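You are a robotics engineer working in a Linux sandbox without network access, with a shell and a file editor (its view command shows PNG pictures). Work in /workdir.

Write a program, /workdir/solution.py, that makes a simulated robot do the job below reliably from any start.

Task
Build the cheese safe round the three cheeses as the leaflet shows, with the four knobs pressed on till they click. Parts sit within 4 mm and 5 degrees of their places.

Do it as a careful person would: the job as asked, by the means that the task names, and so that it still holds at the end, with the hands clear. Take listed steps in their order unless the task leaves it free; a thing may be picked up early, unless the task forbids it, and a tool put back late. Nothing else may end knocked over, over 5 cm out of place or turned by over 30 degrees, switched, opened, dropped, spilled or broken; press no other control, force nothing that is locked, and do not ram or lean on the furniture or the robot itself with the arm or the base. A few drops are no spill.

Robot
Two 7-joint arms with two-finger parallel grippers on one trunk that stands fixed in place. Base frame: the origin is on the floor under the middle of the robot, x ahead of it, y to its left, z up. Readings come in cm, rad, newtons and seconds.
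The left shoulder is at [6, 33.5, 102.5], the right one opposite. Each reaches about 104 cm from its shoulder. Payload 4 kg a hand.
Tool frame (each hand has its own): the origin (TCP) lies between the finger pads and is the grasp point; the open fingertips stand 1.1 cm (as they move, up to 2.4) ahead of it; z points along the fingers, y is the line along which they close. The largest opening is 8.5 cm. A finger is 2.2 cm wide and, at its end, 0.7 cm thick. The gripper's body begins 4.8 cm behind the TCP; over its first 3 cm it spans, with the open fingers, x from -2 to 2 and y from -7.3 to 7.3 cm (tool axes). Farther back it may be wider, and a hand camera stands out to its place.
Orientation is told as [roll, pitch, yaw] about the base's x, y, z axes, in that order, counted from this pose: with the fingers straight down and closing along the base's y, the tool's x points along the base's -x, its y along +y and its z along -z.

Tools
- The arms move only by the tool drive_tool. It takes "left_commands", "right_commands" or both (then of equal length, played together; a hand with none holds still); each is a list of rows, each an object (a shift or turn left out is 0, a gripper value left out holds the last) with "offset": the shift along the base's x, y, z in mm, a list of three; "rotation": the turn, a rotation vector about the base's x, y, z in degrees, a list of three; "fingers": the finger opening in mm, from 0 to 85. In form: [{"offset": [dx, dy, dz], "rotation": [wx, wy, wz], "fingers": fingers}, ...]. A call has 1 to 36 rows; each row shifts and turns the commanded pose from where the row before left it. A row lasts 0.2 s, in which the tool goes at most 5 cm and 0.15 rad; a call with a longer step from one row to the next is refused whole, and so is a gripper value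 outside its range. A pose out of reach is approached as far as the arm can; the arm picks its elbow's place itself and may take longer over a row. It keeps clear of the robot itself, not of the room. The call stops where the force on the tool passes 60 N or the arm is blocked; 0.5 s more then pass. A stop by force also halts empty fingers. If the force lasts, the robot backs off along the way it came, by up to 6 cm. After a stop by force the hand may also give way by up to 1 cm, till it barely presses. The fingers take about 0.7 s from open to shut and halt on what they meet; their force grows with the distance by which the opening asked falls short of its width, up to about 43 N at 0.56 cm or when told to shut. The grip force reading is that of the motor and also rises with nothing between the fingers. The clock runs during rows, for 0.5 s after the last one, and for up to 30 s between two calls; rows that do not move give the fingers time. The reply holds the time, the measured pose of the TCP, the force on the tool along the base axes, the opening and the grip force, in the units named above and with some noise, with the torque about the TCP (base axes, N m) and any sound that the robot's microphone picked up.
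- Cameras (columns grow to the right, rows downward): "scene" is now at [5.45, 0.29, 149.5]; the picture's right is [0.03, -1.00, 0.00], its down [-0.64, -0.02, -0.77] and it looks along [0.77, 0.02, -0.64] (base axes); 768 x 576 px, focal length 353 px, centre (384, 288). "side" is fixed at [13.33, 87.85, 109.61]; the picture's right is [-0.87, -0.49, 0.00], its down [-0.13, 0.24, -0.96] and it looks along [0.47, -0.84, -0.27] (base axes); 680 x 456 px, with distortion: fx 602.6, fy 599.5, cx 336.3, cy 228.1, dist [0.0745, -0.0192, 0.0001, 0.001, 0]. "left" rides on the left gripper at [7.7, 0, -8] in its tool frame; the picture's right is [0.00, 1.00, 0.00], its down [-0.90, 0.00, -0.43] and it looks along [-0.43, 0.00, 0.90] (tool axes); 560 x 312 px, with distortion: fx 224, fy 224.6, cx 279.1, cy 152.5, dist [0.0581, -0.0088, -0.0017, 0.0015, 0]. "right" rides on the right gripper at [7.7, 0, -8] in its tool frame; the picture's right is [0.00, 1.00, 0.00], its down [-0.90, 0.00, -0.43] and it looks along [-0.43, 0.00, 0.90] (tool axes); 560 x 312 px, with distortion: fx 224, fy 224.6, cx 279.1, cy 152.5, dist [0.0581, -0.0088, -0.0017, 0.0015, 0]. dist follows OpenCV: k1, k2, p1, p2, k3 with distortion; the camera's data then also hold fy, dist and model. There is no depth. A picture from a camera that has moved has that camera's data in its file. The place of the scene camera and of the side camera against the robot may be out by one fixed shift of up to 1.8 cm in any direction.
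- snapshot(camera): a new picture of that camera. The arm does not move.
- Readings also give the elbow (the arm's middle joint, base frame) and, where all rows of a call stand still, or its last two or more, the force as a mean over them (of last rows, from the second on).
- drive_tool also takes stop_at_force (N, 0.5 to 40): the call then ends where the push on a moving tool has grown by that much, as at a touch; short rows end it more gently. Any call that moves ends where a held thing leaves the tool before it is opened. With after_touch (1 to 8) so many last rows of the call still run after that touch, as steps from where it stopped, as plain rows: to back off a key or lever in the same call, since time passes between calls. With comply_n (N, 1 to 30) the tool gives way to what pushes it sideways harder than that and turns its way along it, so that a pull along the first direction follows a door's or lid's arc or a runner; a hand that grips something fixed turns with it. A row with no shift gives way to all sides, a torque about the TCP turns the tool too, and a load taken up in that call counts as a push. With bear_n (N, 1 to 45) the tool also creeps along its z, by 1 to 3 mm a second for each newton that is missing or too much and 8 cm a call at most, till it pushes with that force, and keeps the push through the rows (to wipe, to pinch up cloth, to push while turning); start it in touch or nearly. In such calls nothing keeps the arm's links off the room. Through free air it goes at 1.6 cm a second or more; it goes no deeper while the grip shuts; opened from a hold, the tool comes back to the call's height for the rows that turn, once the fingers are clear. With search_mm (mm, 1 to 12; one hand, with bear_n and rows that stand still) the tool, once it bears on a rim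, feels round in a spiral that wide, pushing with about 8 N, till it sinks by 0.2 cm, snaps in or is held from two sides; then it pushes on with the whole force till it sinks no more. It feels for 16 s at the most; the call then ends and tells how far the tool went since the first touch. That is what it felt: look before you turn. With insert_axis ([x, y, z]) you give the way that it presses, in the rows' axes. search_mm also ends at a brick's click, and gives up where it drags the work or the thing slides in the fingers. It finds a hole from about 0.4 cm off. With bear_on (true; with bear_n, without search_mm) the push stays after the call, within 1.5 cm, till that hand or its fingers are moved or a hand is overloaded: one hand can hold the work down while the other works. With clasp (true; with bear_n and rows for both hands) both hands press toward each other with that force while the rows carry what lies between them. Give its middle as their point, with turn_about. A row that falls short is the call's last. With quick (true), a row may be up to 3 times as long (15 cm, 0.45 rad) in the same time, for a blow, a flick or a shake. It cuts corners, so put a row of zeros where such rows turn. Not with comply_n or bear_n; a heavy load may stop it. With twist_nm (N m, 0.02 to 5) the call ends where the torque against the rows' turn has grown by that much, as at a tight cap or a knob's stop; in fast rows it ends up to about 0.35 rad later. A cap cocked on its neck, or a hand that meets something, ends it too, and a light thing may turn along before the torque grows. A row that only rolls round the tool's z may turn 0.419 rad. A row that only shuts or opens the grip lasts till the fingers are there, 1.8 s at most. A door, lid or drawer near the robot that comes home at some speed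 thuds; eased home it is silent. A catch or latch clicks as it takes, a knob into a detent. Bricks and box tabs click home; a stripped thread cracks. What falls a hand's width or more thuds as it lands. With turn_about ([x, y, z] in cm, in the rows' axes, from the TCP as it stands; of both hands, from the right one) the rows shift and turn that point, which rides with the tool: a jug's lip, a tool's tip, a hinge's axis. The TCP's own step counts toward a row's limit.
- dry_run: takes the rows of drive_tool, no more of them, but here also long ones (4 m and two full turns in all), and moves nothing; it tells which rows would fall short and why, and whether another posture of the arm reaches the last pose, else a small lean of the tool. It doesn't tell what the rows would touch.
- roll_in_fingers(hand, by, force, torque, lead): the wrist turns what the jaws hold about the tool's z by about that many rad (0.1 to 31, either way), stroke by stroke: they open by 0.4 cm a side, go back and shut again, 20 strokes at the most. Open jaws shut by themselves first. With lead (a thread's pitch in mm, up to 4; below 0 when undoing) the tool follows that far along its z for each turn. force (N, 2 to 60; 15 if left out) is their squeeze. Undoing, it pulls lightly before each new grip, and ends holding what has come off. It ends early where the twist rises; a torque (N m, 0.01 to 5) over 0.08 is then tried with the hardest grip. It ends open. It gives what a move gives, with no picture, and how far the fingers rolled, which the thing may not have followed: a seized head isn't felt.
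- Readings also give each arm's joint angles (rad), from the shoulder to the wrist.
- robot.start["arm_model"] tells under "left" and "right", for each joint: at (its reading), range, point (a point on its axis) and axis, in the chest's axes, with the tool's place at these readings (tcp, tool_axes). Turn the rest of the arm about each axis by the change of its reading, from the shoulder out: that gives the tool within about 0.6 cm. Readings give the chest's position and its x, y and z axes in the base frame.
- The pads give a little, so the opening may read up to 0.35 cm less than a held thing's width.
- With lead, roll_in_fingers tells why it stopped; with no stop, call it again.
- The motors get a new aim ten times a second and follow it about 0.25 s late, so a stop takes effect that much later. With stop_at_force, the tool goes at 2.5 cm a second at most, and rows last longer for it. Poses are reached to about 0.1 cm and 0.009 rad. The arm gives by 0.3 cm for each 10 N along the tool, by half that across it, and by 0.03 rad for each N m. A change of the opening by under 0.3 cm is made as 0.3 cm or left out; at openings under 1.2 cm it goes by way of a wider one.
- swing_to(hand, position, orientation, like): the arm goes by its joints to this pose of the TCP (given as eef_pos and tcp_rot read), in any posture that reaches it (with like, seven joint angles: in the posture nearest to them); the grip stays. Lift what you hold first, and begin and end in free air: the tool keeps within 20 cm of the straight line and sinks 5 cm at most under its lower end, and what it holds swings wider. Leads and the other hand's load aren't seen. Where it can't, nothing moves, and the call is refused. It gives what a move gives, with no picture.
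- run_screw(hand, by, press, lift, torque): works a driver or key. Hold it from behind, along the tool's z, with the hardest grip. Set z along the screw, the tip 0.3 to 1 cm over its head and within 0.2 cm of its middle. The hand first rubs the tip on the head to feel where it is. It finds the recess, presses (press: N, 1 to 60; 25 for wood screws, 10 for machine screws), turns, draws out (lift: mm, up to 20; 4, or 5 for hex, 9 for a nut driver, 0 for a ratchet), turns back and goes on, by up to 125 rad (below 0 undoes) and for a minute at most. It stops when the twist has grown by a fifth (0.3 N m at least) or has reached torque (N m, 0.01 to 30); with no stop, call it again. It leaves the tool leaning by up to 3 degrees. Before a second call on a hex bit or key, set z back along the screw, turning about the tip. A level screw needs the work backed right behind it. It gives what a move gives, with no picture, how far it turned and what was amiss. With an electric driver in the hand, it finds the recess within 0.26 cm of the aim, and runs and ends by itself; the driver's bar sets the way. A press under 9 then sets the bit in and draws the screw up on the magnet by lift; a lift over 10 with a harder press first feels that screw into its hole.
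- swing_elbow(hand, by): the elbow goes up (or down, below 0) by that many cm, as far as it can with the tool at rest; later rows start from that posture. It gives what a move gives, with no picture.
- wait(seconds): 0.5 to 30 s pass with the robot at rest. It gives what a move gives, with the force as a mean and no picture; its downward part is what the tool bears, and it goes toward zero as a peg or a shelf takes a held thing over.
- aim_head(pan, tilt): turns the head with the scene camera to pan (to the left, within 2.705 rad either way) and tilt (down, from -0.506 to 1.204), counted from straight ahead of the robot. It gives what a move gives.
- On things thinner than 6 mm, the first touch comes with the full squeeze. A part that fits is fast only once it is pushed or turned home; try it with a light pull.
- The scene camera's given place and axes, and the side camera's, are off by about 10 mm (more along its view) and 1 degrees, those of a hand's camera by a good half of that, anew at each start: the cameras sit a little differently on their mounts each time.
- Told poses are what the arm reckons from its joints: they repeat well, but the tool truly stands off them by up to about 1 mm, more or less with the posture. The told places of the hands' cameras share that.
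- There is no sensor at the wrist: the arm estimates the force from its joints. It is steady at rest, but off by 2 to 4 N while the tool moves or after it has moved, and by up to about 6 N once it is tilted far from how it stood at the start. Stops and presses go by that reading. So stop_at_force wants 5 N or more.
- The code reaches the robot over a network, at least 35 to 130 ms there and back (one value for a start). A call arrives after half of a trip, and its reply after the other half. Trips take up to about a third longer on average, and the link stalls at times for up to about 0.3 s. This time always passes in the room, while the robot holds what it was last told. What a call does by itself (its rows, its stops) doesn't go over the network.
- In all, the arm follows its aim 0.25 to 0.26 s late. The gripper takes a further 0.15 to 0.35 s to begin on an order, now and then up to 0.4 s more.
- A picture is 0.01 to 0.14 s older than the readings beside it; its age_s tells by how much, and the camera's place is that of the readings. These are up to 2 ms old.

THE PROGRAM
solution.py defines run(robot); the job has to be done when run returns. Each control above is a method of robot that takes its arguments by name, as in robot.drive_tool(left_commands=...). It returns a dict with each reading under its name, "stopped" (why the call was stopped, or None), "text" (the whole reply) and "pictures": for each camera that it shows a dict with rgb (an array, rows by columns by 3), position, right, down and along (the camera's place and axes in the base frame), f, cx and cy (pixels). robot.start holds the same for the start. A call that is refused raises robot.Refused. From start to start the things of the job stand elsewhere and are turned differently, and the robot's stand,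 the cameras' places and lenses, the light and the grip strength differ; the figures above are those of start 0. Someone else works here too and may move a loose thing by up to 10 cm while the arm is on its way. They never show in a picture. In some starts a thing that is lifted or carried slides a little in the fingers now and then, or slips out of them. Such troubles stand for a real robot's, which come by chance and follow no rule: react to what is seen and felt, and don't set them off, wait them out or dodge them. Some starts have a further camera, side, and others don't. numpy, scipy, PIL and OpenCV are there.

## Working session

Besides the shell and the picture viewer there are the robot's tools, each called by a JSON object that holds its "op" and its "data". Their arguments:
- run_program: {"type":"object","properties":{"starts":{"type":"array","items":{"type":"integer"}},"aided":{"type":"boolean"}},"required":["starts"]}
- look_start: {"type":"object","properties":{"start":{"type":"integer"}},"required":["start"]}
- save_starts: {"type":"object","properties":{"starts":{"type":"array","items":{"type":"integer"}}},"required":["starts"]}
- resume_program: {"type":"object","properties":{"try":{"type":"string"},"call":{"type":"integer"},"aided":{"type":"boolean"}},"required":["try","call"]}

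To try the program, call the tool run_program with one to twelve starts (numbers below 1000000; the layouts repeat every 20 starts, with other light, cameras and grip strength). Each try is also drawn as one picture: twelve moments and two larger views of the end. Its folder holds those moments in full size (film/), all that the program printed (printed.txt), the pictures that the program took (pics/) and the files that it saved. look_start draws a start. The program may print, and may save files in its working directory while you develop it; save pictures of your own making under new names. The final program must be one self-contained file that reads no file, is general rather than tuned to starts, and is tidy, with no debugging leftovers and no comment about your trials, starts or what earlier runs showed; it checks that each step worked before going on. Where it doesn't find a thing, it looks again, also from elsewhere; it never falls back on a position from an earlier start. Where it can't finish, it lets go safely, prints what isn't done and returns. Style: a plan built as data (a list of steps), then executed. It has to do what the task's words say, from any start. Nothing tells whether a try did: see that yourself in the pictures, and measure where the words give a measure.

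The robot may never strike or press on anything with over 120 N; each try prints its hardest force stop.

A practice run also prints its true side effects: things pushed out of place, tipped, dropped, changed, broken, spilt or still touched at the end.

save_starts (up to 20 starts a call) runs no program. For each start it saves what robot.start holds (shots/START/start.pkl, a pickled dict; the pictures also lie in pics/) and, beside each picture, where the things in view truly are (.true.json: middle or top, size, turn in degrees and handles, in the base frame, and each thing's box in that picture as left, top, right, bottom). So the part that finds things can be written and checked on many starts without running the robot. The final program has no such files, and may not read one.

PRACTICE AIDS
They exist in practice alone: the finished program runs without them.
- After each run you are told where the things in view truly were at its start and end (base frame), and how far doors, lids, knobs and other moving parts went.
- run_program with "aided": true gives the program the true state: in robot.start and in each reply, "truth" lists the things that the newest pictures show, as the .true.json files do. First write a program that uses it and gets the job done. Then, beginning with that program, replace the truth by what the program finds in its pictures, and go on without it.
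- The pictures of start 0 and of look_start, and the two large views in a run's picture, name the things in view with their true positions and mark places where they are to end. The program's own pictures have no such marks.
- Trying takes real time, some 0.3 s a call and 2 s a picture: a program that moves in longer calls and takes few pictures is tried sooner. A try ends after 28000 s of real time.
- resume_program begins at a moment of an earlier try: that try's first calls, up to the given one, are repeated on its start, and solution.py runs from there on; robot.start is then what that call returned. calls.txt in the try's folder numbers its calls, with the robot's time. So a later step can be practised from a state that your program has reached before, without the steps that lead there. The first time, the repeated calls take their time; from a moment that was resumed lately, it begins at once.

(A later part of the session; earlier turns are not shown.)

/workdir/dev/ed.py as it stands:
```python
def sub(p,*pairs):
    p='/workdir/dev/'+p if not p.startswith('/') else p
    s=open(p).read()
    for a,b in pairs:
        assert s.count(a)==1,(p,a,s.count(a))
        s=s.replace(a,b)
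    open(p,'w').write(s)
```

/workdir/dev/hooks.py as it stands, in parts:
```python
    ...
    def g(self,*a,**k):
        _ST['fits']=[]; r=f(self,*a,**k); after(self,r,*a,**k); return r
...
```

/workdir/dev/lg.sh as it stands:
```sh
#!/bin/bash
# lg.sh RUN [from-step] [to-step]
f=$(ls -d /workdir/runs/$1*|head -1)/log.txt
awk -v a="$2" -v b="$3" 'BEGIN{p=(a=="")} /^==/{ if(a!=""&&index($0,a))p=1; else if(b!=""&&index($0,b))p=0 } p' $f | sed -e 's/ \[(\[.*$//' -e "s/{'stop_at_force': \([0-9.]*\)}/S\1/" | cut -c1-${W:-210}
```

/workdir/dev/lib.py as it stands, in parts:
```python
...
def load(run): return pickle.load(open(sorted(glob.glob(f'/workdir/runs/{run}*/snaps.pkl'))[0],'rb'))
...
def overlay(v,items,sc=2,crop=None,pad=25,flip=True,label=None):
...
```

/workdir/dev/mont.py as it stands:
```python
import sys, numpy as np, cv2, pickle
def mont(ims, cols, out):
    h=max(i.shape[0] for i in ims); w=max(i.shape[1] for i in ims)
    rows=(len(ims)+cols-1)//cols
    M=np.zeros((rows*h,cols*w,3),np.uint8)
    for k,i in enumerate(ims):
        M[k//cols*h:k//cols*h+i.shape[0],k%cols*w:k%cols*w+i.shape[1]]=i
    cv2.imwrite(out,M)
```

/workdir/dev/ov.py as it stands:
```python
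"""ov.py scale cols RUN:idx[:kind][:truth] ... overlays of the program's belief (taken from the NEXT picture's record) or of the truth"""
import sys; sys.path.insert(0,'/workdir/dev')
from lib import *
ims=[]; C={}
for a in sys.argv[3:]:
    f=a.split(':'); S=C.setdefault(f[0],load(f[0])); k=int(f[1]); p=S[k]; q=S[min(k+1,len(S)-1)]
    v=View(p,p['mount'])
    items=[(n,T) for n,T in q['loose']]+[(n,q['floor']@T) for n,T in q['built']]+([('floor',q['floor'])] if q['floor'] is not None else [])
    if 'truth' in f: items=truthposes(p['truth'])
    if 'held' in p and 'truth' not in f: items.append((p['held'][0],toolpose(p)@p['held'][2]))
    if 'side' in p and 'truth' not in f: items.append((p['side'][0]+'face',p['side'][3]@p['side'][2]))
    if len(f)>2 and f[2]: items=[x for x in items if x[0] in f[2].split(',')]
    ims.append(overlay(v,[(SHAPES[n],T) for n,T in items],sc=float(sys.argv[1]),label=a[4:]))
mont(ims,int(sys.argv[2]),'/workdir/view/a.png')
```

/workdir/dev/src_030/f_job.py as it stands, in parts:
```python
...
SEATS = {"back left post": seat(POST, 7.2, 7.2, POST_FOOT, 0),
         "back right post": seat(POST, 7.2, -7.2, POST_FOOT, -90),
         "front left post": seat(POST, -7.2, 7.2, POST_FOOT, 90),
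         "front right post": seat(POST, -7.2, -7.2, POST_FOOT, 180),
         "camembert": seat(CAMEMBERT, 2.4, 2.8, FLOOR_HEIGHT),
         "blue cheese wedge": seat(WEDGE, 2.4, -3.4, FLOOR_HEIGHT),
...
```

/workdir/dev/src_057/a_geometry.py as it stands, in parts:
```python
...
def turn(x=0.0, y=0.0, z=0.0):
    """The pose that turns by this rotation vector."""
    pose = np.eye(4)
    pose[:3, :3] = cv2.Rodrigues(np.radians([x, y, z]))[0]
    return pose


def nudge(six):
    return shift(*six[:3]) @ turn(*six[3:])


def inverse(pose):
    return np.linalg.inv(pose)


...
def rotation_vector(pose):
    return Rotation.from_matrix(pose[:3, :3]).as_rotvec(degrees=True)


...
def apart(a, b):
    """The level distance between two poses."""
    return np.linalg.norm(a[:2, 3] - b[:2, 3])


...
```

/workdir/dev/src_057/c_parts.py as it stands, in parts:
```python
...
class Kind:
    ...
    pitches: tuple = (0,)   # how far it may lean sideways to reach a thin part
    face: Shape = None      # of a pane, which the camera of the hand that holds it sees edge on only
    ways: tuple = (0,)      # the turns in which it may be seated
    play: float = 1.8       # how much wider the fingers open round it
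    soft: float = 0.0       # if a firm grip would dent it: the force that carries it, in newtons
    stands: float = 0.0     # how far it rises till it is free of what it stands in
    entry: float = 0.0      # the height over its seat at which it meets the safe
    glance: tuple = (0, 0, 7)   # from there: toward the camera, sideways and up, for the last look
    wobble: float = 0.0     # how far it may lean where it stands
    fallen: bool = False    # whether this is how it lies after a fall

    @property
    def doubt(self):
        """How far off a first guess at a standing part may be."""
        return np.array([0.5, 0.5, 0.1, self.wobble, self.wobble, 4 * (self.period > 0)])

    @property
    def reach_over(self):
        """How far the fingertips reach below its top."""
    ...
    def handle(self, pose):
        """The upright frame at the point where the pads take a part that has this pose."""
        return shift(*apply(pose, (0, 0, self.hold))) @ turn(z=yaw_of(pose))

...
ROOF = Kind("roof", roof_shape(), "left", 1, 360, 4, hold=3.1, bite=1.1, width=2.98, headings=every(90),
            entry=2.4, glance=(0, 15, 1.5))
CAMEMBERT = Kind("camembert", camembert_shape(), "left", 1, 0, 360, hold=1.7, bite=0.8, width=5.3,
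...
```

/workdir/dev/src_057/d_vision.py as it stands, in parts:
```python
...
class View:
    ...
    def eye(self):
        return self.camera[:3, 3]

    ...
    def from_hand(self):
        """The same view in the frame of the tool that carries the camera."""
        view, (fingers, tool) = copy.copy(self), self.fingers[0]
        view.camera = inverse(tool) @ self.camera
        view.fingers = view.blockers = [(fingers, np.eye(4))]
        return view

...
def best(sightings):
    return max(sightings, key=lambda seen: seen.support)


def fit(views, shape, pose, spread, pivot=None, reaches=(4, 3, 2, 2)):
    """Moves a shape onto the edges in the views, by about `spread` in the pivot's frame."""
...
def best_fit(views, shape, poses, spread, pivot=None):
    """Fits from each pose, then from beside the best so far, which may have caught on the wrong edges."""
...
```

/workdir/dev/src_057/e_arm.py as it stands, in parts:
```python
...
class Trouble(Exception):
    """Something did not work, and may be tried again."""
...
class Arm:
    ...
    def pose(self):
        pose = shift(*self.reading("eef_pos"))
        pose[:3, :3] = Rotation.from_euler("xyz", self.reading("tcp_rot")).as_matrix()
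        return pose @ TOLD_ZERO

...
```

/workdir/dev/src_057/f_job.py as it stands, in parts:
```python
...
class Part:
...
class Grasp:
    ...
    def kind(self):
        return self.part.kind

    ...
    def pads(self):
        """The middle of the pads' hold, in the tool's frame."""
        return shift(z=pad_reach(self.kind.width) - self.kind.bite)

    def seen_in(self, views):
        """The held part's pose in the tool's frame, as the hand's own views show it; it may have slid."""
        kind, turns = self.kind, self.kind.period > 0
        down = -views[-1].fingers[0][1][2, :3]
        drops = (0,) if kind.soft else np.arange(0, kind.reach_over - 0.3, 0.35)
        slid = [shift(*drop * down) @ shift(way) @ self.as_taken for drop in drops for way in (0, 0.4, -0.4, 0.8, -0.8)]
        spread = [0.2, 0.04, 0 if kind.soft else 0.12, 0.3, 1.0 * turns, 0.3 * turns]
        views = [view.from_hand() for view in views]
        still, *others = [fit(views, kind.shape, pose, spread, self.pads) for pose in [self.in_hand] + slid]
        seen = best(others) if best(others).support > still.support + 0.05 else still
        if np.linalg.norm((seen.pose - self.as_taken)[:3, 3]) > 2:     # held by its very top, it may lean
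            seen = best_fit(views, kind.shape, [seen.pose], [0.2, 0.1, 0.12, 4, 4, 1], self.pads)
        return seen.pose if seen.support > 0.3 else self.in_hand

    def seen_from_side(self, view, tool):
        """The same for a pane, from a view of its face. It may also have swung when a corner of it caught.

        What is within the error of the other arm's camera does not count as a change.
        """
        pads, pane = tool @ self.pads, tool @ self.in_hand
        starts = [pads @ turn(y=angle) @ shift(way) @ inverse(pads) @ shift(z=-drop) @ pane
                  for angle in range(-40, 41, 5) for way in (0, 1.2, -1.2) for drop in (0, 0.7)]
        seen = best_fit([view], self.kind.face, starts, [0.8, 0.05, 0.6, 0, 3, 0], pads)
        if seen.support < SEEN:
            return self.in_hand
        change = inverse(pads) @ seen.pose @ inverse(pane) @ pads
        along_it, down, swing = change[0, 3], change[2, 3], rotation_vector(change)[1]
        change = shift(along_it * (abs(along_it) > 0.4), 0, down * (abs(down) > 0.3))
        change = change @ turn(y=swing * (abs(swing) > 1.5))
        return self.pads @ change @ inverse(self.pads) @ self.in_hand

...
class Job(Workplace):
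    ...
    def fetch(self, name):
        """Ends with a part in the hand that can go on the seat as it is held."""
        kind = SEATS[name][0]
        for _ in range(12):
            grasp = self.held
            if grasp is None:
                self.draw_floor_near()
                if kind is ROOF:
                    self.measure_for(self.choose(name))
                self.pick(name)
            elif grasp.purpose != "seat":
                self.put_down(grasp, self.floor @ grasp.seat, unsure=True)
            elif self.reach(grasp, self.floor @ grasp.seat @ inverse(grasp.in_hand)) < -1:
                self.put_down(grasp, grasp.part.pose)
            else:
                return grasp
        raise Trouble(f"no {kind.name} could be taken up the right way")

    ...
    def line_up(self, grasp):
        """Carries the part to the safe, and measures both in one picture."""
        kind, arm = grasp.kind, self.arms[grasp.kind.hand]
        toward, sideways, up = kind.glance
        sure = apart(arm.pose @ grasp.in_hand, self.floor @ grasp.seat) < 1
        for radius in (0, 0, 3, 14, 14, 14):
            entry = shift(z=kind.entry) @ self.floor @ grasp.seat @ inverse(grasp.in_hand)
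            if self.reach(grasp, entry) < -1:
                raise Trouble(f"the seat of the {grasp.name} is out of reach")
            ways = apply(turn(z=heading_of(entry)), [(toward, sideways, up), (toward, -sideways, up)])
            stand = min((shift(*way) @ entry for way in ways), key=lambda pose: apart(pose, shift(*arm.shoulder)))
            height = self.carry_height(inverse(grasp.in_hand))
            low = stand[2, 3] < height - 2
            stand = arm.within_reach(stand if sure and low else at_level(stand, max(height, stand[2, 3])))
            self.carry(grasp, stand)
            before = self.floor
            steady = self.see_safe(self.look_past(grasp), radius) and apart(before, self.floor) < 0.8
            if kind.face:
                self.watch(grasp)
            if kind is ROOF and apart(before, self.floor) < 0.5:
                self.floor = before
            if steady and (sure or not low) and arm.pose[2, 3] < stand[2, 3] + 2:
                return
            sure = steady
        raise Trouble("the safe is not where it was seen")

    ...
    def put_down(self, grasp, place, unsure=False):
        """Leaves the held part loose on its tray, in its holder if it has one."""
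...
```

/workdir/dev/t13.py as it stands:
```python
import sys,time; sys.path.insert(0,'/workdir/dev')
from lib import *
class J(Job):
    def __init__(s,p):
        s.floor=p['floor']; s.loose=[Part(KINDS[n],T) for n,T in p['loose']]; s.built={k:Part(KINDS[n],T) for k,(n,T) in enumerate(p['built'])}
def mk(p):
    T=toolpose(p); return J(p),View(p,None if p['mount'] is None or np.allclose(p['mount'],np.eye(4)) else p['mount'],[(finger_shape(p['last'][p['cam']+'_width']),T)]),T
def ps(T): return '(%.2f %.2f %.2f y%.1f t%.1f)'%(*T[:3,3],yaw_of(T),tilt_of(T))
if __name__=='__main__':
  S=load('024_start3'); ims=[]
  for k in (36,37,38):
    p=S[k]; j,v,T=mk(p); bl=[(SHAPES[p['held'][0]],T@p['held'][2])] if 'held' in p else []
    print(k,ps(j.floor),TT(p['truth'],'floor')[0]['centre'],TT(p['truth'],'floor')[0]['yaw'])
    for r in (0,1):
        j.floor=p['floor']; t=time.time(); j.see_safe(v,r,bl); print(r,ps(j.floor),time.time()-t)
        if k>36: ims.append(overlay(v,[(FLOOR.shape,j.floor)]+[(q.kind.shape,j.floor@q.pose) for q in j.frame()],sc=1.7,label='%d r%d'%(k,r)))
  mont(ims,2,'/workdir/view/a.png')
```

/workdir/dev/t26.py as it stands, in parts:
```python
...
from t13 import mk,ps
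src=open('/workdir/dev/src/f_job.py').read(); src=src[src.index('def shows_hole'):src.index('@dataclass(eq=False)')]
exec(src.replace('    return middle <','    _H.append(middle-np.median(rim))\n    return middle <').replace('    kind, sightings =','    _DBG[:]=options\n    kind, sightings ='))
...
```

```bash
cd /workdir/dev; python3 - <<'E'
from ed import sub
sub('src/c_parts.py',
("""    wobble: float = 0.0     # how far it may lean where it stands
""","""    wobble: float = 0.0     # how far it may lean where it stands
    swivels: tuple = ()     # the turns that it may take in the pads, if they hold it by a round handle
"""),
("""            entry=2.4, glance=(0, 15, 1.5))""","""            entry=2.4, glance=(0, 15, 1.5), swivels=tuple(np.arange(-9, 10, 1.5)))"""))
sub('src/f_job.py',
("""        spread = [0.2, 0.04, 0 if kind.soft""","""        slid += [self.in_hand @ turn(z=yaw) for yaw in kind.swivels]
        spread = [0.2, 0.04, 0 if kind.soft"""))
E
cat > r2.py <<'E'
from t13 import *
import glob
for f in sorted(glob.glob('/workdir/runs/0[45]*/snaps.pkl')):
    run=f.split('/')[-2]
    if run[:3] not in('046','049','050','057'): continue
    S=pickle.load(open(f,'rb'))
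    for k,p in enumerate(S):
        if p.get('held',[0])[0]!='roof' or 'grasp' not in p: continue
        j,v,T=mk(p); g=Grasp('roof',Part(ROOF,np.eye(4)),np.eye(4),np.eye(4),in_hand=p['held'][1],as_taken=p['grasp'][0])
        r=g.seen_in([v]); d=inverse(g.pads)@r@inverse(p['held'][2])@g.pads; e=inverse(g.pads)@r@inverse(g.as_taken)@g.pads
        s=fit([v.from_hand()],ROOF.shape,r,[.01]*6,g.pads).support
        print(run,k,'vs old',d[:3,3].round(2),rotation_vector(d).round(1),'vs taken',e[:3,3].round(2),rotation_vector(e).round(1),round(s,2),flush=True)
E
python3 r2.py
```

```text
046_start60 119 vs old [ 0. -0. -0.] [-0. -0. -0.] vs taken [-0.    0.02  0.01] [-0.1  0.1 -0.5] 0.86
046_start60 123 vs old [-0. -0.  0.] [-0.  0.  0.] vs taken [ 0.01  0.01 -0.01] [ 0.5  0.1 -0.5] 0.83
046_start69 112 vs old [-0.08 -0.03  0.11] [0.5 0.1 4.3] vs taken [ 0.16 -0.03  0.17] [-0.1 -0.1  4.5] 0.55
046_start69 116 vs old [-0.  0.  0.] [0. 0. 0.] vs taken [ 0.   -0.05 -0.03] [-0.   0.1 -0. ] 0.87
049_start120 92 vs old [ 0. -0. -0.] [-0. -0. -0.] vs taken [ 0.02  0.07 -0.01] [ 0.2  0.2 -0.1] 0.83
049_start121 92 vs old [-0. -0.  0.] [-0. -0. -0.] vs taken [-0.1   0.16 -0.  ] [-0.  -0.2 -0.1] 0.88
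049_start123 91 vs old [-0.  0.  0.] [0. 0. 0.] vs taken [ 0.03 -0.04 -0.01] [-0.3  0.1  0. ] 0.81
049_start124 89 vs old [ 0. -0. -0.] [-0. -0. -0.] vs taken [-0.14  0.1  -0.01] [-0.3 -0.  -0.1] 0.82
049_start126 93 vs old [-0.  0.  0.] [0. 0. 0.] vs taken [ 0.04  0.02 -0.02] [ 0.1 -0.1 -0. ] 0.86
049_start127 99 vs old [-0.  0.  0.] [0. 0. 0.] vs taken [ 0.01  0.05 -0.  ] [-0.   0.4 -0.1] 0.91
049_start128 91 vs old [-0. -0. -0.] [-0.  0.  0.] vs taken [ 0.03  0.14 -0.03] [-0.3  0.  -0. ] 0.88
049_start129 95 vs old [-0.  0.  0.] [0. 0. 0.] vs taken [ 0.02  0.02 -0.02] [ 0.2 -0.   0.2] 0.92
049_start130 89 vs old [ 0.  0. -0.] [-0. -0. -0.] vs taken [ 0.01 -0.04  0.12] [-0.1 -2.3  1. ] 0.92
049_start131 90 vs old [-0.  0.  0.] [0. 0. 0.] vs taken [-0.   -0.08  0.02] [-0.3 -0.3 -0.4] 0.83
049_start132 89 vs old [ 0. -0. -0.] [-0. -0. -0.] vs taken [-0.03 -0.03  0.02] [ 0.1 -0.2  0. ] 0.88
050_start133 93 vs old [ 0. -0. -0.] [-0. -0. -0.] vs taken [ 0.03 -0.02 -0.02] [-0.2 -0.   0.1] 0.85
050_start134 97 vs old [ 0.  0. -0.] [ 0. -0. -0.] vs taken [-0.03  0.08 -0.02] [-0.1 -0.4  0.1] 0.9
050_start135 93 vs old [-0.  0.  0.] [0. 0. 0.] vs taken [-0.03  0.1   0.01] [ 0.   0.2 -0.3] 0.88
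050_start138 95 vs old [ 0. -0. -0.] [-0. -0. -0.] vs taken [-0.    0.07  0.  ] [-0.  -0.1 -0.2] 0.9
050_start139 102 vs old [-0.  0.  0.] [0. 0. 0.] vs taken [-0.05  0.13 -0.01] [-0.1  0.1  0.1] 0.9
050_start140 94 vs old [-0. -0.  0.] [-0.  0.  0.] vs taken [ 0.03  0.11 -0.03] [-0.3  0.  -0. ] 0.9
050_start142 93 vs old [-0. -0.  0.] [-0.  0. -0.] vs taken [-0.01  0.04  0.02] [ 0.1 -0.1  0.2] 0.85
050_start144 95 vs old [-0.  0.  0.] [0. 0. 0.] vs taken [-0.02  0.06 -0.01] [-0.1 -0.2  0. ] 0.9
050_start145 97 vs old [ 0.  0. -0.] [-0. -0. -0.] vs taken [-0.   -0.08 -0.06] [ 0.3 -0.1 -0.2] 0.9
050_start147 92 vs old [ 0. -0. -0.] [-0. -0. -0.] vs taken [0.01 0.09 0.  ] [0.3 0.1 0.1] 0.83
050_start156 102 vs old [-0.  0.  0.] [0. 0. 0.] vs taken [ 0.05  0.15 -0.02] [ 0.  -0.3  0.2] 0.79
050_start157 108 vs old [-0. -0.  0.] [-0.  0. -0.] vs taken [-0.01 -0.03 -0.04] [0.1 0.2 0.4] 0.89
057_start1004 96 vs old [ 0.  0. -0.] [-0. -0. -0.] vs taken [ 0.03 -0.01  0.02] [ 0.  -0.1  0.1] 0.86
057_start200 95 vs old [-0. -0. -0.] [-0. -0. -0.] vs taken [-0.01  0.12 -0.03] [-0.1  0.  -0.4] 0.86
057_start206 92 vs old [-0.  0.  0.] [ 0.  0. -0.] vs taken [ 0.02 -0.04 -0.03] [ 0.1  0.4 -0.3] 0.87
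057_start208 95 vs old [0. 0. 0.] [-0.  0. -0.] vs taken [-0.02  0.05  0.01] [-0.3  0.2  0.3] 0.9
057_start37 100 vs old [-0. -0. -0.] [-0.  0.  0.] vs taken [-0.02 -0.15 -0.  ] [ 0.2 -0.  -0.4] 0.88
057_start406 92 vs old [ 0.  0. -0.] [ 0. -0.  0.] vs taken [-0.02  0.09  0.02] [-0.1 -0.2 -0.1] 0.9
057_start425 98 vs old [0. 0. 0.] [ 0.  0. -0.] vs taken [-0.04  0.11  0.01] [-0.   0.2 -0.1] 0.9
057_start455 99 vs old [ 0.1  -0.02 -0.13] [ 0.5  3.1 -2.4] vs taken [-0.16 -0.08  0.12] [-0.4  0.6 -3.1] 0.82
057_start455 100 vs old [-0.27 -0.06 -0.18] [ 0.3  2.3 -1.9] vs taken [-0.19 -0.08  0.14] [-0.3  0.6 -3. ] 0.84
057_start455 104 vs old [-0. -0.  0.] [0. 0. 0.] vs taken [ 0.07 -0.05  0.02] [ 0.  -2.  -0.2] 0.82
057_start458 95 vs old [ 0. -0. -0.] [-0.  0.  0.] vs taken [ 0.   -0.06 -0.03] [-0.3 -0.1  0.1] 0.89
057_start464 100 vs old [ 0.  0. -0.] [0. 0. 0.] vs taken [0.01 0.   0.  ] [ 0.2 -0.1 -0. ] 0.9
057_start473 95 vs old [-0.  0. -0.] [0. 0. 0.] vs taken [ 0.03 -0.05 -0.02] [ 0.2 -0.2 -0.2] 0.82
```

```bash
cd /workdir/dev; cat > r3.py <<'E'
from t13 import *
S=load('046_start69'); p=S[112]; j,v,T=mk(p); g=Grasp('roof',Part(ROOF,np.eye(4)),np.eye(4),np.eye(4),in_hand=p['held'][1],as_taken=p['grasp'][0])
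r=g.seen_in([v]); vh=v.from_hand()
c=[fit([vh],ROOF.shape,g.pads@turn(y=b,z=a)@inverse(g.pads)@g.as_taken,[.2,.1,.12,1,2,1],g.pads) for a in np.arange(-15,16,1.5) for b in (-8,-4,0,4,8)]
for s in sorted(c,key=lambda s:-s.support)[:4]:
    e=inverse(g.pads)@s.pose@inverse(g.as_taken)@g.pads; print(e[:3,3].round(2),rotation_vector(e).round(1),s.support)
mont([overlay(v,[(ROOF.shape,T@r)],sc=1.7),overlay(v,[(ROOF.shape,T@best(c).pose)],sc=1.7)],2,'/workdir/view/a.png')
E
python3 r3.py; ./lg.sh 046_start69 "put on the roof" "slide in the door"
```

```text
[ 0.16 -0.03  0.17] [ 0.  -4.7  1.2] 0.8757205462620056
[ 0.16 -0.03  0.17] [ 0.  -4.7  1.2] 0.8753283086287322
[ 0.23 -0.04  0.09] [-0.4 -4.6 -1. ] 0.5528005849638552
[ 0.17 -0.04  0.14] [-0.4  3.6  7.4] 0.5423769606554724
== put on the roof  (call 828, 875 s real)
  choose (56.33 26.28 74.41 y-10.3 t0.0) pick h-10 lean 0 pitch 0 -> h-1 cost 0.0 seat
  p109 safe True (53.84 -4.95 74.00 y-1.4 t0.0) 0.79 0.79 0.79 0.79 0.79
  choose (56.33 26.28 74.41 y-10.3 t0.0) pick h-10 lean 0 pitch 0 -> h-1 cost 0.0 seat
  p110 near roof [-0.01 -0.04 -0.02 | 0.0 0.0 -0.0] 0.78 (56.31 26.24 74.39 y-10.3 t0.0)
    #842 t1136 l S12 [56.3, 26.23, 78.6] F [0.2, -1.0, -1.3] w 4.85 0.1  
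  p111 twoview [-0.01 -0.01 0.02 | 0.0 0.0 0.0] 0.88 (56.30 26.24 74.41 y-10.3 t0.0) last 0.88
    squeeze #848 0.000 -> w 3.00 F 23.0 [56.31, 26.24, 78.65]
  p112 held [0.24 -0.02 0.07 | -0.7 -0.2 0.2] 0.42 0.42
  p112 safe True (53.88 -4.97 74.00 y-1.5 t0.0) 0.89 0.88 0.88 0.88 0.88
  INJECT (0.3, 0.4)
    settle 7 [-0.05 -0.04  0.02] J [ 0.5  0.9 -0.5  1.   0.4  1.4 -0.9]
    #864 t1160 l S8.0 [53.92, -4.65, 93.4] F [-0.8, -0.3, -1.1] w 3.0 22.6 stopped in row 9 (left hand): the force on the tool changed by as much as was asked; the commanded pose now lies on the row's line, as 
    #865 t1162 l S8.0 [53.93, -4.62, 93.39] F [-1.5, 0.1, -1.7] w 3.0 22.9 stopped in row 8 (left hand): the force on the tool changed by as much as was asked; the commanded pose now lies on the row's line, as 
  lower -> False
    #870 t1170 l S8.0 [56.12, 26.27, 78.78] F [-1.2, 0.0, -1.2] w 3.0 23.1  
  PUTDOWN (56.30 26.24 74.41 y-10.3 t0.0)
  TROUBLE Trouble('the roof would not go in')
== put on the roof  (call 877, 917 s real)
  choose (56.30 26.24 74.41 y-10.3 t0.0) pick h-10 lean 0 pitch 0 -> h-1 cost 0.0 seat
  p113 safe True (53.84 -4.94 74.00 y-1.4 t0.0) 0.79 0.79 0.79 0.79 0.79
  choose (56.30 26.24 74.41 y-10.3 t0.0) pick h80 lean 0 pitch 0 -> h89 cost 0.0 seat
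  p114 near roof [-0.07 0.07 -0.02 | 0.0 0.0 -1.2] 0.88 (56.25 26.32 74.39 y-11.4 t0.0)
    #889 t1198 l S12 [56.26, 26.25, 78.58] F [-0.7, 1.1, 0.4] w 4.85 0.2  
  p115 twoview [0.00 -0.02 0.03 | 0.0 0.0 -0.0] 0.88 (56.24 26.30 74.42 y-11.5 t0.0) last 0.91
    squeeze #895 0.000 -> w 3.00 F 22.9 [56.27, 26.27, 78.58]
  p116 held [0.00 -0.05 -0.03 | -0.0 0.1 -0.0] 0.87 0.87
  p116 safe True (53.94 -4.96 74.00 y-1.4 t0.0) 0.83 0.83 0.81 0.81 0.81
    #908 t1221 l S8.0 [53.92, -4.96, 92.43] F [-1.1, 0.1, -3.2] w 3.0 22.9  
    #909 t1224 l S8.0 [53.92, -4.94, 91.01] F [-1.0, -1.0, -2.4] w 3.0 23.0 stopped in row 13 (left hand): the force on the tool changed by as much as was asked; the commanded pose now lies on the row's line, a
    #910 t1226 l S8.0 [53.91, -4.95, 91.01] F [0.3, 1.9, 3.9] w 3.0 22.6  
  lower -> True
  p117 safe True (53.85 -5.03 74.00 y-1.3 t0.0) 0.78 0.78 0.78 0.78 0.77
  p117 inspect [-0.00 -0.01 0.01 | 0.0 0.0 -0.0] 0.89
```

View /workdir/view/a.png

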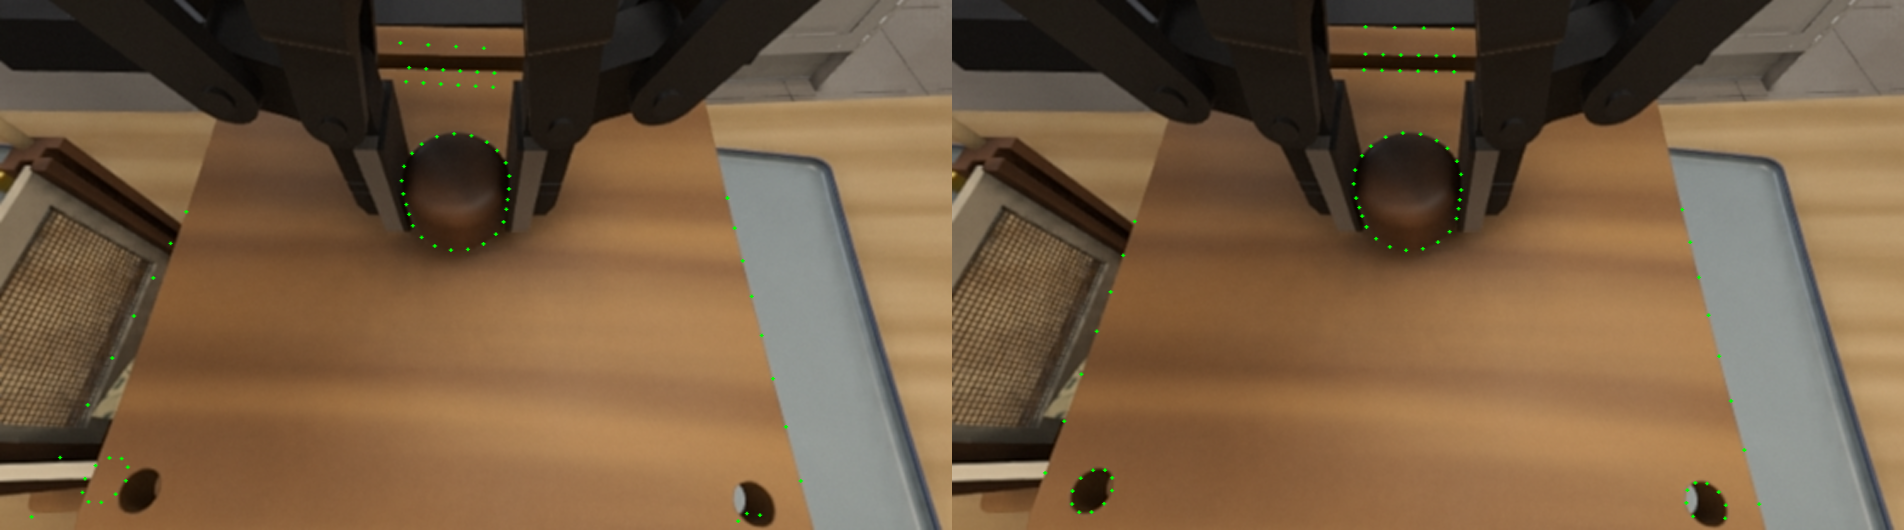

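```bash
cd /workdir/dev; python3 - <<'E'
from ed import sub
sub('src/c_parts.py',
("""    swivels: tuple = ()     # the turns that it may take in the pads, if they hold it by a round handle
""","""    swivels: tuple = ()     # the angles by which it may turn and tilt in the pads, if they hold a round handle
"""),
("swivels=tuple(np.arange(-9, 10, 1.5)))","swivels=tuple(range(-9, 10, 3)))"))
sub('src/f_job.py',
("""        slid += [self.in_hand @ turn(z=yaw) for yaw in kind.swivels]
""","""        slid += [self.pads @ turn(0, *angles) @ inverse(self.pads) @ self.in_hand
                 for angles in itertools.product(kind.swivels, repeat=2)]
"""))
E
cat > r4.py <<'E'
from t13 import *
rng=np.random.default_rng(0)
for run,k in (('046_start69',112),('057_start455',99),('057_start455',104),('057_start1004',96),('057_start37',100),('050_start156',102),('049_start130',89)):
    S=load(run); p=S[k]; j,v,T=mk(p); g=Grasp('roof',Part(ROOF,np.eye(4)),np.eye(4),np.eye(4),in_hand=p['held'][1],as_taken=p['grasp'][0])
    t=time.time(); r=g.seen_in([v]); e=inverse(g.pads)@r@inverse(g.as_taken)@g.pads
    print(run,k,e[:3,3].round(2),rotation_vector(e).round(1),round(fit([v.from_hand()],ROOF.shape,r,[.01]*6,g.pads).support,2),'%.1f s'%(time.time()-t))
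    out=[]
    for n in range(8):
        w=np.r_[rng.uniform(-.25,.25),0,-rng.uniform(0,.4),0,rng.uniform(-8,8),rng.uniform(-8,8)]
        g.in_hand=g.as_taken=g.pads@nudge(w)@inverse(g.pads)@r
        d=inverse(g.pads)@g.seen_in([v])@inverse(r)@g.pads; out.append('%.2f/%.1f'%(np.linalg.norm(d[:3,3]),np.linalg.norm(rotation_vector(d))))
    print('   ',*out)
E
python3 r4.py
```

```text
046_start69 112 [ 0.12 -0.01  0.17] [ 0.1 -4.6  1. ] 0.8 0.5 s
    0.04/0.3 0.13/2.0 0.43/4.0 0.04/0.2 0.04/0.2 0.04/0.2 0.04/0.2 0.10/0.4
057_start455 99 [-0.16 -0.08  0.11] [-0.4  0.6 -3.1] 0.82 0.6 s
    0.12/0.6 0.02/0.1 0.02/0.1 0.13/0.9 0.22/1.6 0.01/0.1 0.13/0.7 0.02/0.2
057_start455 104 [ 0.07 -0.05  0.02] [ 0.  -2.  -0.2] 0.82 0.5 s
    0.01/0.1 0.00/0.0 0.01/0.1 0.01/0.1 0.00/0.1 0.01/0.0 0.21/1.7 0.32/2.6
057_start1004 96 [ 0.03 -0.01  0.02] [ 0.  -0.1  0.1] 0.86 0.5 s
    0.03/7.9 0.00/0.0 0.38/2.6 0.04/7.5 0.00/0.0 0.00/0.0 0.00/0.0 0.00/0.1
057_start37 100 [-0.02 -0.15 -0.  ] [ 0.2 -0.  -0.4] 0.88 0.6 s
    0.01/0.1 0.01/0.1 0.01/0.1 0.01/0.0 0.38/1.8 0.15/0.9 0.05/5.8 0.01/0.1
050_start156 102 [ 0.05  0.15 -0.02] [ 0.  -0.3  0.2] 0.79 0.5 s
    0.02/0.1 0.02/0.1 0.01/0.1 0.02/0.1 0.08/0.5 0.02/0.1 0.01/0.1 0.02/0.1
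049_start130 89 [ 0.01 -0.04  0.12] [-0.1 -2.3  1. ] 0.92 0.5 s
    0.01/0.1 0.35/1.6 0.00/0.0 0.00/0.0 0.11/1.0 0.35/1.6 0.10/1.1 0.00/0.0
```

```bash
cd /workdir/dev; cat > r5.py <<'E'
from t13 import *
cases=[]
for run,k in (('046_start69',112),('057_start455',99),('057_start455',104),('057_start1004',96),('057_start37',100),('050_start156',102),('049_start130',89)):
    S=load(run); p=S[k]; j,v,T=mk(p); g=Grasp('roof',Part(ROOF,np.eye(4)),np.eye(4),np.eye(4),in_hand=p['held'][1],as_taken=p['grasp'][0])
    r=g.seen_in([v]); r=best_fit([v.from_hand()],ROOF.shape,[r],[.2,.04,.12,.3,1,1],g.pads).pose; cases.append((v.from_hand(),g.pads,r))
def A(v,pads,P,ang,spread,reaches):
    st=[fit([v],ROOF.shape,pads@turn(0,a,b)@inverse(pads)@P,spread,pads,reaches) for a in ang for b in ang]
    return best_fit([v],ROOF.shape,[best(st).pose],spread,pads)
for name,args in dict(a=(range(-9,10,3),[.2,.04,.2,.3,2,2],(4,3,2,2)),b=(range(-9,10,3),[.2,.04,.2,.3,2,2],(9,6,4,2,2)),c=(range(-8,9,4),[.2,.04,.2,.3,3,3],(12,8,5,3,2)),d=(range(-8,9,2),[.3,.04,.3,.3,2,2],(4,3,2,2))).items():
    rng=np.random.default_rng(0); out=[]; t=time.time()
    for v,pads,r in cases:
        for n in range(8):
            w=np.r_[rng.uniform(-.25,.25),0,-rng.uniform(0,.4),0,rng.uniform(-8,8),rng.uniform(-8,8)]
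            s=A(v,pads,pads@nudge(w)@inverse(pads)@r,*args); d=inverse(pads)@s.pose@inverse(r)@pads
            out.append((np.linalg.norm(d[:3,3]),np.linalg.norm(rotation_vector(d)),s.support))
    out=np.array(out); print(name,'bad',((out[:,0]>.1)|(out[:,1]>.8)).sum(),'of',len(out),'%.1f s'%((time.time()-t)/len(out)),out[(out[:,0]>.1)|(out[:,1]>.8)].round(2).tolist())
E
python3 r5.py
```

```text
a bad 3 of 56 0.4 s [[0.38, 2.66, 0.5], [0.36, 2.45, 0.49], [0.46, 3.12, 0.51]]
b bad 1 of 56 0.5 s [[0.38, 2.64, 0.52]]
c bad 1 of 56 0.3 s [[0.38, 2.64, 0.52]]
d bad 2 of 56 0.6 s [[0.64, 4.21, 0.53], [0.27, 1.0, 0.53]]
```

```bash
cd /workdir/dev; cp src_057/c_parts.py src/c_parts.py; cp src_057/f_job.py src/f_job.py; python3 - <<'E'
from ed import sub
sub('src/f_job.py',
("""        seen = best(others) if best(others).support > still.support + 0.05 else still
""","""        others += [self.swivelled(views)] if kind is ROOF else []
        seen = best(others) if best(others).support > still.support + 0.05 else still
"""),
("""    def seen_from_side(self, view, tool):""",'''    def swivelled(self, views):
        """The best sighting of a roof that has turned and tilted on its round handle."""
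        spread = [0.2, 0.04, 0.2, 0.3, 3, 3]
        starts = [self.pads @ turn(0, *angles) @ inverse(self.pads) @ self.in_hand
                  for angles in itertools.product(range(-8, 9, 4), repeat=2)]
        rough = best(fit(views, ROOF.shape, pose, spread, self.pads, (12, 8, 5, 3, 2)) for pose in starts)
        return best_fit(views, ROOF.shape, [rough.pose], spread, self.pads)

    def seen_from_side(self, view, tool):'''),
("""            if kind is ROOF and apart(before, self.floor) < 0.5:
                self.floor = before
""","""            if kind is ROOF and apart(before, self.floor) > 1.2:
                raise Trouble("the safe has moved, and the roof hides too much of it")
            if kind is ROOF:
                self.floor = before
"""),
("""        kind = SEATS[name][0]
        for _ in range(12):
            grasp = self.held
""","""        kind = SEATS[name][0]
        if self.held and kind is ROOF:
            self.put_down(self.held, self.held.part.pose)
        for _ in range(12):
            grasp = self.held
"""))
E
python3 r2.py | awk '{print}' | grep -v "vs old \[ *-*0\. *-*0\. *-*0\.\]"; grep -n "def line_up" -A32 src/f_job.py
```

```text
046_start69 112 vs old [-0.08 -0.02  0.08] [ 0.7 -4.5  1. ] vs taken [ 0.16 -0.04  0.17] [ 0.  -4.7  1.2] 0.87
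057_start455 99 vs old [ 0.09 -0.04 -0.13] [ 0.4  3.1 -2.4] vs taken [-0.16 -0.1   0.12] [-0.5  0.6 -3.1] 0.83
057_start455 100 vs old [-0.27 -0.07 -0.18] [ 0.2  2.3 -1.9] vs taken [-0.19 -0.09  0.14] [-0.4  0.6 -3. ] 0.85
656:    def line_up(self, grasp):
657-        """Carries the part to the safe, and measures both in one picture."""
658-        kind, arm = grasp.kind, self.arms[grasp.kind.hand]
659-        toward, sideways, up = kind.glance
660-        sure = apart(arm.pose @ grasp.in_hand, self.floor @ grasp.seat) < 1
661-        for radius in (0, 0, 3, 14, 14, 14):
662-            entry = shift(z=kind.entry) @ self.floor @ grasp.seat @ inverse(grasp.in_hand)
663-            if self.reach(grasp, entry) < -1:
664-                raise Trouble(f"the seat of the {grasp.name} is out of reach")
665-            ways = apply(turn(z=heading_of(entry)), [(toward, sideways, up), (toward, -sideways, up)])
666-            stand = min((shift(*way) @ entry for way in ways), key=lambda pose: apart(pose, shift(*arm.shoulder)))
667-            height = self.carry_height(inverse(grasp.in_hand))
668-            low = stand[2, 3] < height - 2
669-            stand = arm.within_reach(stand if sure and low else at_level(stand, max(height, stand[2, 3])))
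670-            self.carry(grasp, stand)
671-            before = self.floor
672-            steady = self.see_safe(self.look_past(grasp), radius) and apart(before, self.floor) < 0.8
673-            if kind.face:
674-                self.watch(grasp)
675-            if kind is ROOF and apart(before, self.floor) > 1.2:
676-                raise Trouble("the safe has moved, and the roof hides too much of it")
677-            if kind is ROOF:
678-                self.floor = before
679-            if steady and (sure or not low) and arm.pose[2, 3] < stand[2, 3] + 2:
680-                return
681-            sure = steady
682-        raise Trouble("the safe is not where it was seen")
683-
684-    def in_grooves(self, grasp):
685-        """Whether the held pane is seen upright and midway between its posts."""
686-        arm = self.arms[grasp.kind.hand]
687-        if not self.see_safe(self.look_past(grasp)):
688-            return False
```

```bash
cd /workdir/dev; W=170 ./lg.sh 057_start1003 "stand the front left post" | head -50; grep -n "" ../runs/057_start1003/calls.txt | sed -n '196,206p' | cut -c1-150; python3 - <<'E'
from lib import *
S=load('057_start1003')
for k in range(34,len(S)): print(k,S[k]['cam'],S[k]['call'],end=' | ')
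E
```

```text
== stand the front left post  (call 185, 325 s real)
  choose (47.36 -43.68 74.31 y9.7 t0.2) pick h-80 lean 0 pitch 0 -> h4 cost 0.2 seat
  p34 near post [0.06 0.09 0.06 | 0.0 0.0 1.1] 0.85 (47.41 -43.57 74.37 y10.8 t0.2)
    #192 t292 r S12 [47.47, -43.58, 85.14] F [1.1, 0.8, -0.3] w 4.03 0.0  
  p35 twoview [0.01 0.01 0.02 | -0.0 -0.0 -0.2] 0.80 (47.41 -43.56 74.39 y10.6 t0.2) last 0.78
    squeeze #199 0.000 -> w 2.20 F 38.8 [47.4, -43.56, 85.19]
    #201 t302 r  [47.4, -43.53, 101.14] F [1.4, 0.1, -1.5] w 0.0 26.9 stopped in row 4 (right hand): the held thing left the tool; the commanded pose is now the measured 
  TROUBLE Trouble('the right hand lost its part')
  SLIP front left post tool (47.42 -43.53 101.15 y101.0 t0.4) picked (47.41 -43.56 74.39 y10.6 t0.2)
  TRUTH []
== stand the front left post  (call 211, 348 s real)
  choose (47.41 -43.56 74.39 y10.6 t0.2) pick h-79 lean 0 pitch 0 -> h4 cost 0.2 seat
  p37 near post NONE 0.41 0.40 0.37 0.35 0.34
  p38 hints ['knob 39,-38:0.95', 'knob 38,-33:0.94', 'knob 40,-43:0.90', 'panel 53,-39:0.89', 'panel 57,-38:0.89', 'knob 41,-49:0.85', 'post 60,-2:0.83', 'panel 61,-38:0.
  p39 recognise post ['46,-35:0.61', '47,-39:0.56']
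  p39 recognise knob ['39,-35:0.86', '41,-45:0.81', '40,-39:0.72', '38,-29:0.70']
  p39 recognise door []
  p39 recognise panel ['60,-33:0.97', '56,-34:0.90', '52,-35:0.86']
  p40 recognise post ['46,-39:0.80', '59,-14:0.56']
  p40 recognise knob ['41,-45:0.90', '39,-34:0.82', '38,-29:0.81', '40,-39:0.72']
  p40 recognise door []
  p40 recognise panel ['53,-35:0.85', '56,-32:0.69']
  p41 recognise post ['47,-39:0.96', '38,-42:0.58', '37,-43:0.57', '65,-24:0.54']
  p41 recognise door ['64,-33:0.94']
  p41 recognise panel ['60,-33:0.83', '56,-34:0.81']
  p42 recognise post ['46,-39:0.91', '38,-42:0.65', '40,-42:0.54', '54,-55:0.49']
  p42 recognise door []
  p43 recognise door []
  p44 recognise door ['64,-32:0.87']
  p45 recognise door ['64,-33:0.93']
  stock ['post(46.76 -38.78 84.42 y-12.8', 'knob(41.25 -44.88 75.45 y-0.0', 'knob(39.32 -34.48 75.47 y-0.0', 'knob(40.23 -39.47 75.44 y-0.0', 'knob(38.31 -29.33 75.44 y-0
  choose (46.77 -38.57 74.43 y-12.8 t1.2) pick h-13 lean 0 pitch 0 -> h94 cost 0.3 seat
  p46 near post [-0.40 0.21 -0.10 | 0.0 0.0 -67.3] 0.77 (46.38 -38.52 74.32 y-80.1 t0.2)
  choose (46.38 -38.52 74.32 y-80.1 t0.2) pick h-80 lean 0 pitch 0 -> h94 cost 0.4 seat
  p47 near post [-0.06 0.08 -0.02 | 0.0 0.0 1.1] 0.79 (46.45 -38.45 74.29 y-79.0 t0.3)
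    #258 t401 r S12 [46.39, -38.41, 85.13] F [1.1, -0.4, -0.2] w 4.0 0.0  
  p48 twoview [-0.00 0.00 0.07 | 0.1 -0.0 -0.6] 0.83 (46.47 -38.45 74.36 y-79.7 t0.2) last 0.84
    squeeze #264 0.000 -> w 2.20 F 38.8 [46.44, -38.42, 85.18]
  p49 held [0.00 -0.01 0.06 | -0.0 0.5 0.1] 0.84 0.88
  p49 safe True (52.37 -6.57 74.00 y4.4 t0.0) 0.82 0.82 0.82 0.82 0.82 []
  p50 held [-0.05 -0.01 0.04 | -0.1 0.3 0.1] 0.85 0.86
  p50 safe True (52.35 -6.58 74.00 y4.4 t0.0) 0.85 0.85 0.85 0.85 0.85 []
    settle 5 [-0.02  0.04  0.02] J [ 0.5  0.7 -0.4  1.5  0.3  1.   0.7]
    #283 t431 r S8.0 [44.64, -0.02, 86.84] F [0.3, 0.5, 0.8] w 2.2 38.7  
    #284 t433 r S8.0 [44.62, 0.11, 85.81] F [-0.5, -0.6, 1.8] w 2.2 38.2  
  p51 safe True (52.38 -6.53 74.00 y4.2 t0.0) 0.85 0.85 0.85 0.85 0.85 []
  p51 inspect [-0.03 0.01 -0.06 | 0.0 0.0 -0.0] 0.84
== stand the front right post  (call 290, 473 s real)
  choose (37.61 -42.29 74.54 y-74.6 t1.9) pick h15 lean 0 pitch 0 -> h-86 cost 0.3 seat
  p52 near post [0.55 -0.46 -0.09 | 0.0 0.0 1.5] 0.64 (37.63 -42.03 74.47 y-73.1 t3.7)
196:196 295.9 s drive_tool
197:197 297.0 s wait
198:198 298.1 s wait
199:199 299.2 s wait
200:200 300.4 s drive_tool
201:201 301.7 s drive_tool
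202:202 302.8 s wait
203:203 303.9 s wait
204:204 305.0 s wait
205:205 306.1 s wait
206:206 306.9 s drive_tool
34 right 190 | 35 right 194 | 36 right 209 | 37 right 215 | 38 scene 220 | 39 right 223 | 40 right 227 | 41 right 230 | 42 right 235 | 43 right 239 | 44 right 242 | 45 right 247 | 46 right 252 | 47 right 256 | 48 right 260 | 49 right 272 | 50 right 275 | 51 right 290 | 52 right 295 | 53 right 299 | 54 right 314 | 55 right 318 | 56 right 327 | 57 right 332 | 58 scene 334 | 59 right 338 | 60 right 342 | 61 right 345 | 62 right 350 | 63 right 354 | 64 right 357 | 65 right 362 | 66 right 367 | 67 right 371 | 68 right 380 | 69 right 385 | 70 scene 387 | 71 right 392 | 72 right 396 | 73 right 399 | 74 right 404 | 75 right 408 | 76 right 411 | 77 right 416 | 78 right 421 | 79 right 425 | 80 right 429 | 81 right 438 | 82 right 443 | 83 scene 445 | 84 right 450 | 85 right 454 | 86 right 457 | 87 right 462 | 88 right 466 | 89 right 469 | 90 right 474 | 91 right 479 | 92 right 484 | 93 scene 486 | 94 right 491 | 95 right 495 | 96 right 498 | 97 right 504 | 98 right 508 | 99 right 511 | 100 right 516 | 101 right 521 | 102 right 526 | 103 scene 532 | 104 right 537 | 105 right 541 | 106 right 544 | 107 right 548 | 108 right 552 | 109 right 555 | 110 right 560 | 111 right 564 | 112 right 569 | 113 scene 573 | 114 right 577 | 115 right 581 | 116 right 584 | 117 right 588 | 118 right 592 | 119 right 595 | 120 right 600 | 121 right 604 | 122 right 607 | 123 right 611 | 124 scene 613 | 125 right 618 | 126 right 622 | 127 right 625 | 128 right 629 | 129 right 633 | 130 right 636 | 131 right 641 | 132 right 646 | 133 right 651 | 134 scene 653 | 135 right 658 | 136 right 662 | 137 right 665 | 138 right 669 | 139 right 673 | 140 right 676 | 141 right 681 | 142 right 685 | 143 right 688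 | 144 right 692 | 145 right 696 | 146 right 699 | 147 right 704 | 148 right 708 | 149 right 711 | 150 right 716 | 151 right 720 | 152 right 723 | 153 right 727 | 154 right 731 | 155 scene 735 | 156 right 739 | 157 right 743 | 158 right 746 | 159 right 752 | 160 right 756 | 161 right 759 | 162 right 763 | 163 right 767 | 164 right 771 | 
```

```bash
cd /workdir/dev; python3 ov.py 1.6 2 057_start1003:39:none 057_start1003:40:none 057_start1003:41:none 057_start1003:42:none 057_start1003:52:none 057_start1003:53:none
```

```text
(no output)
```

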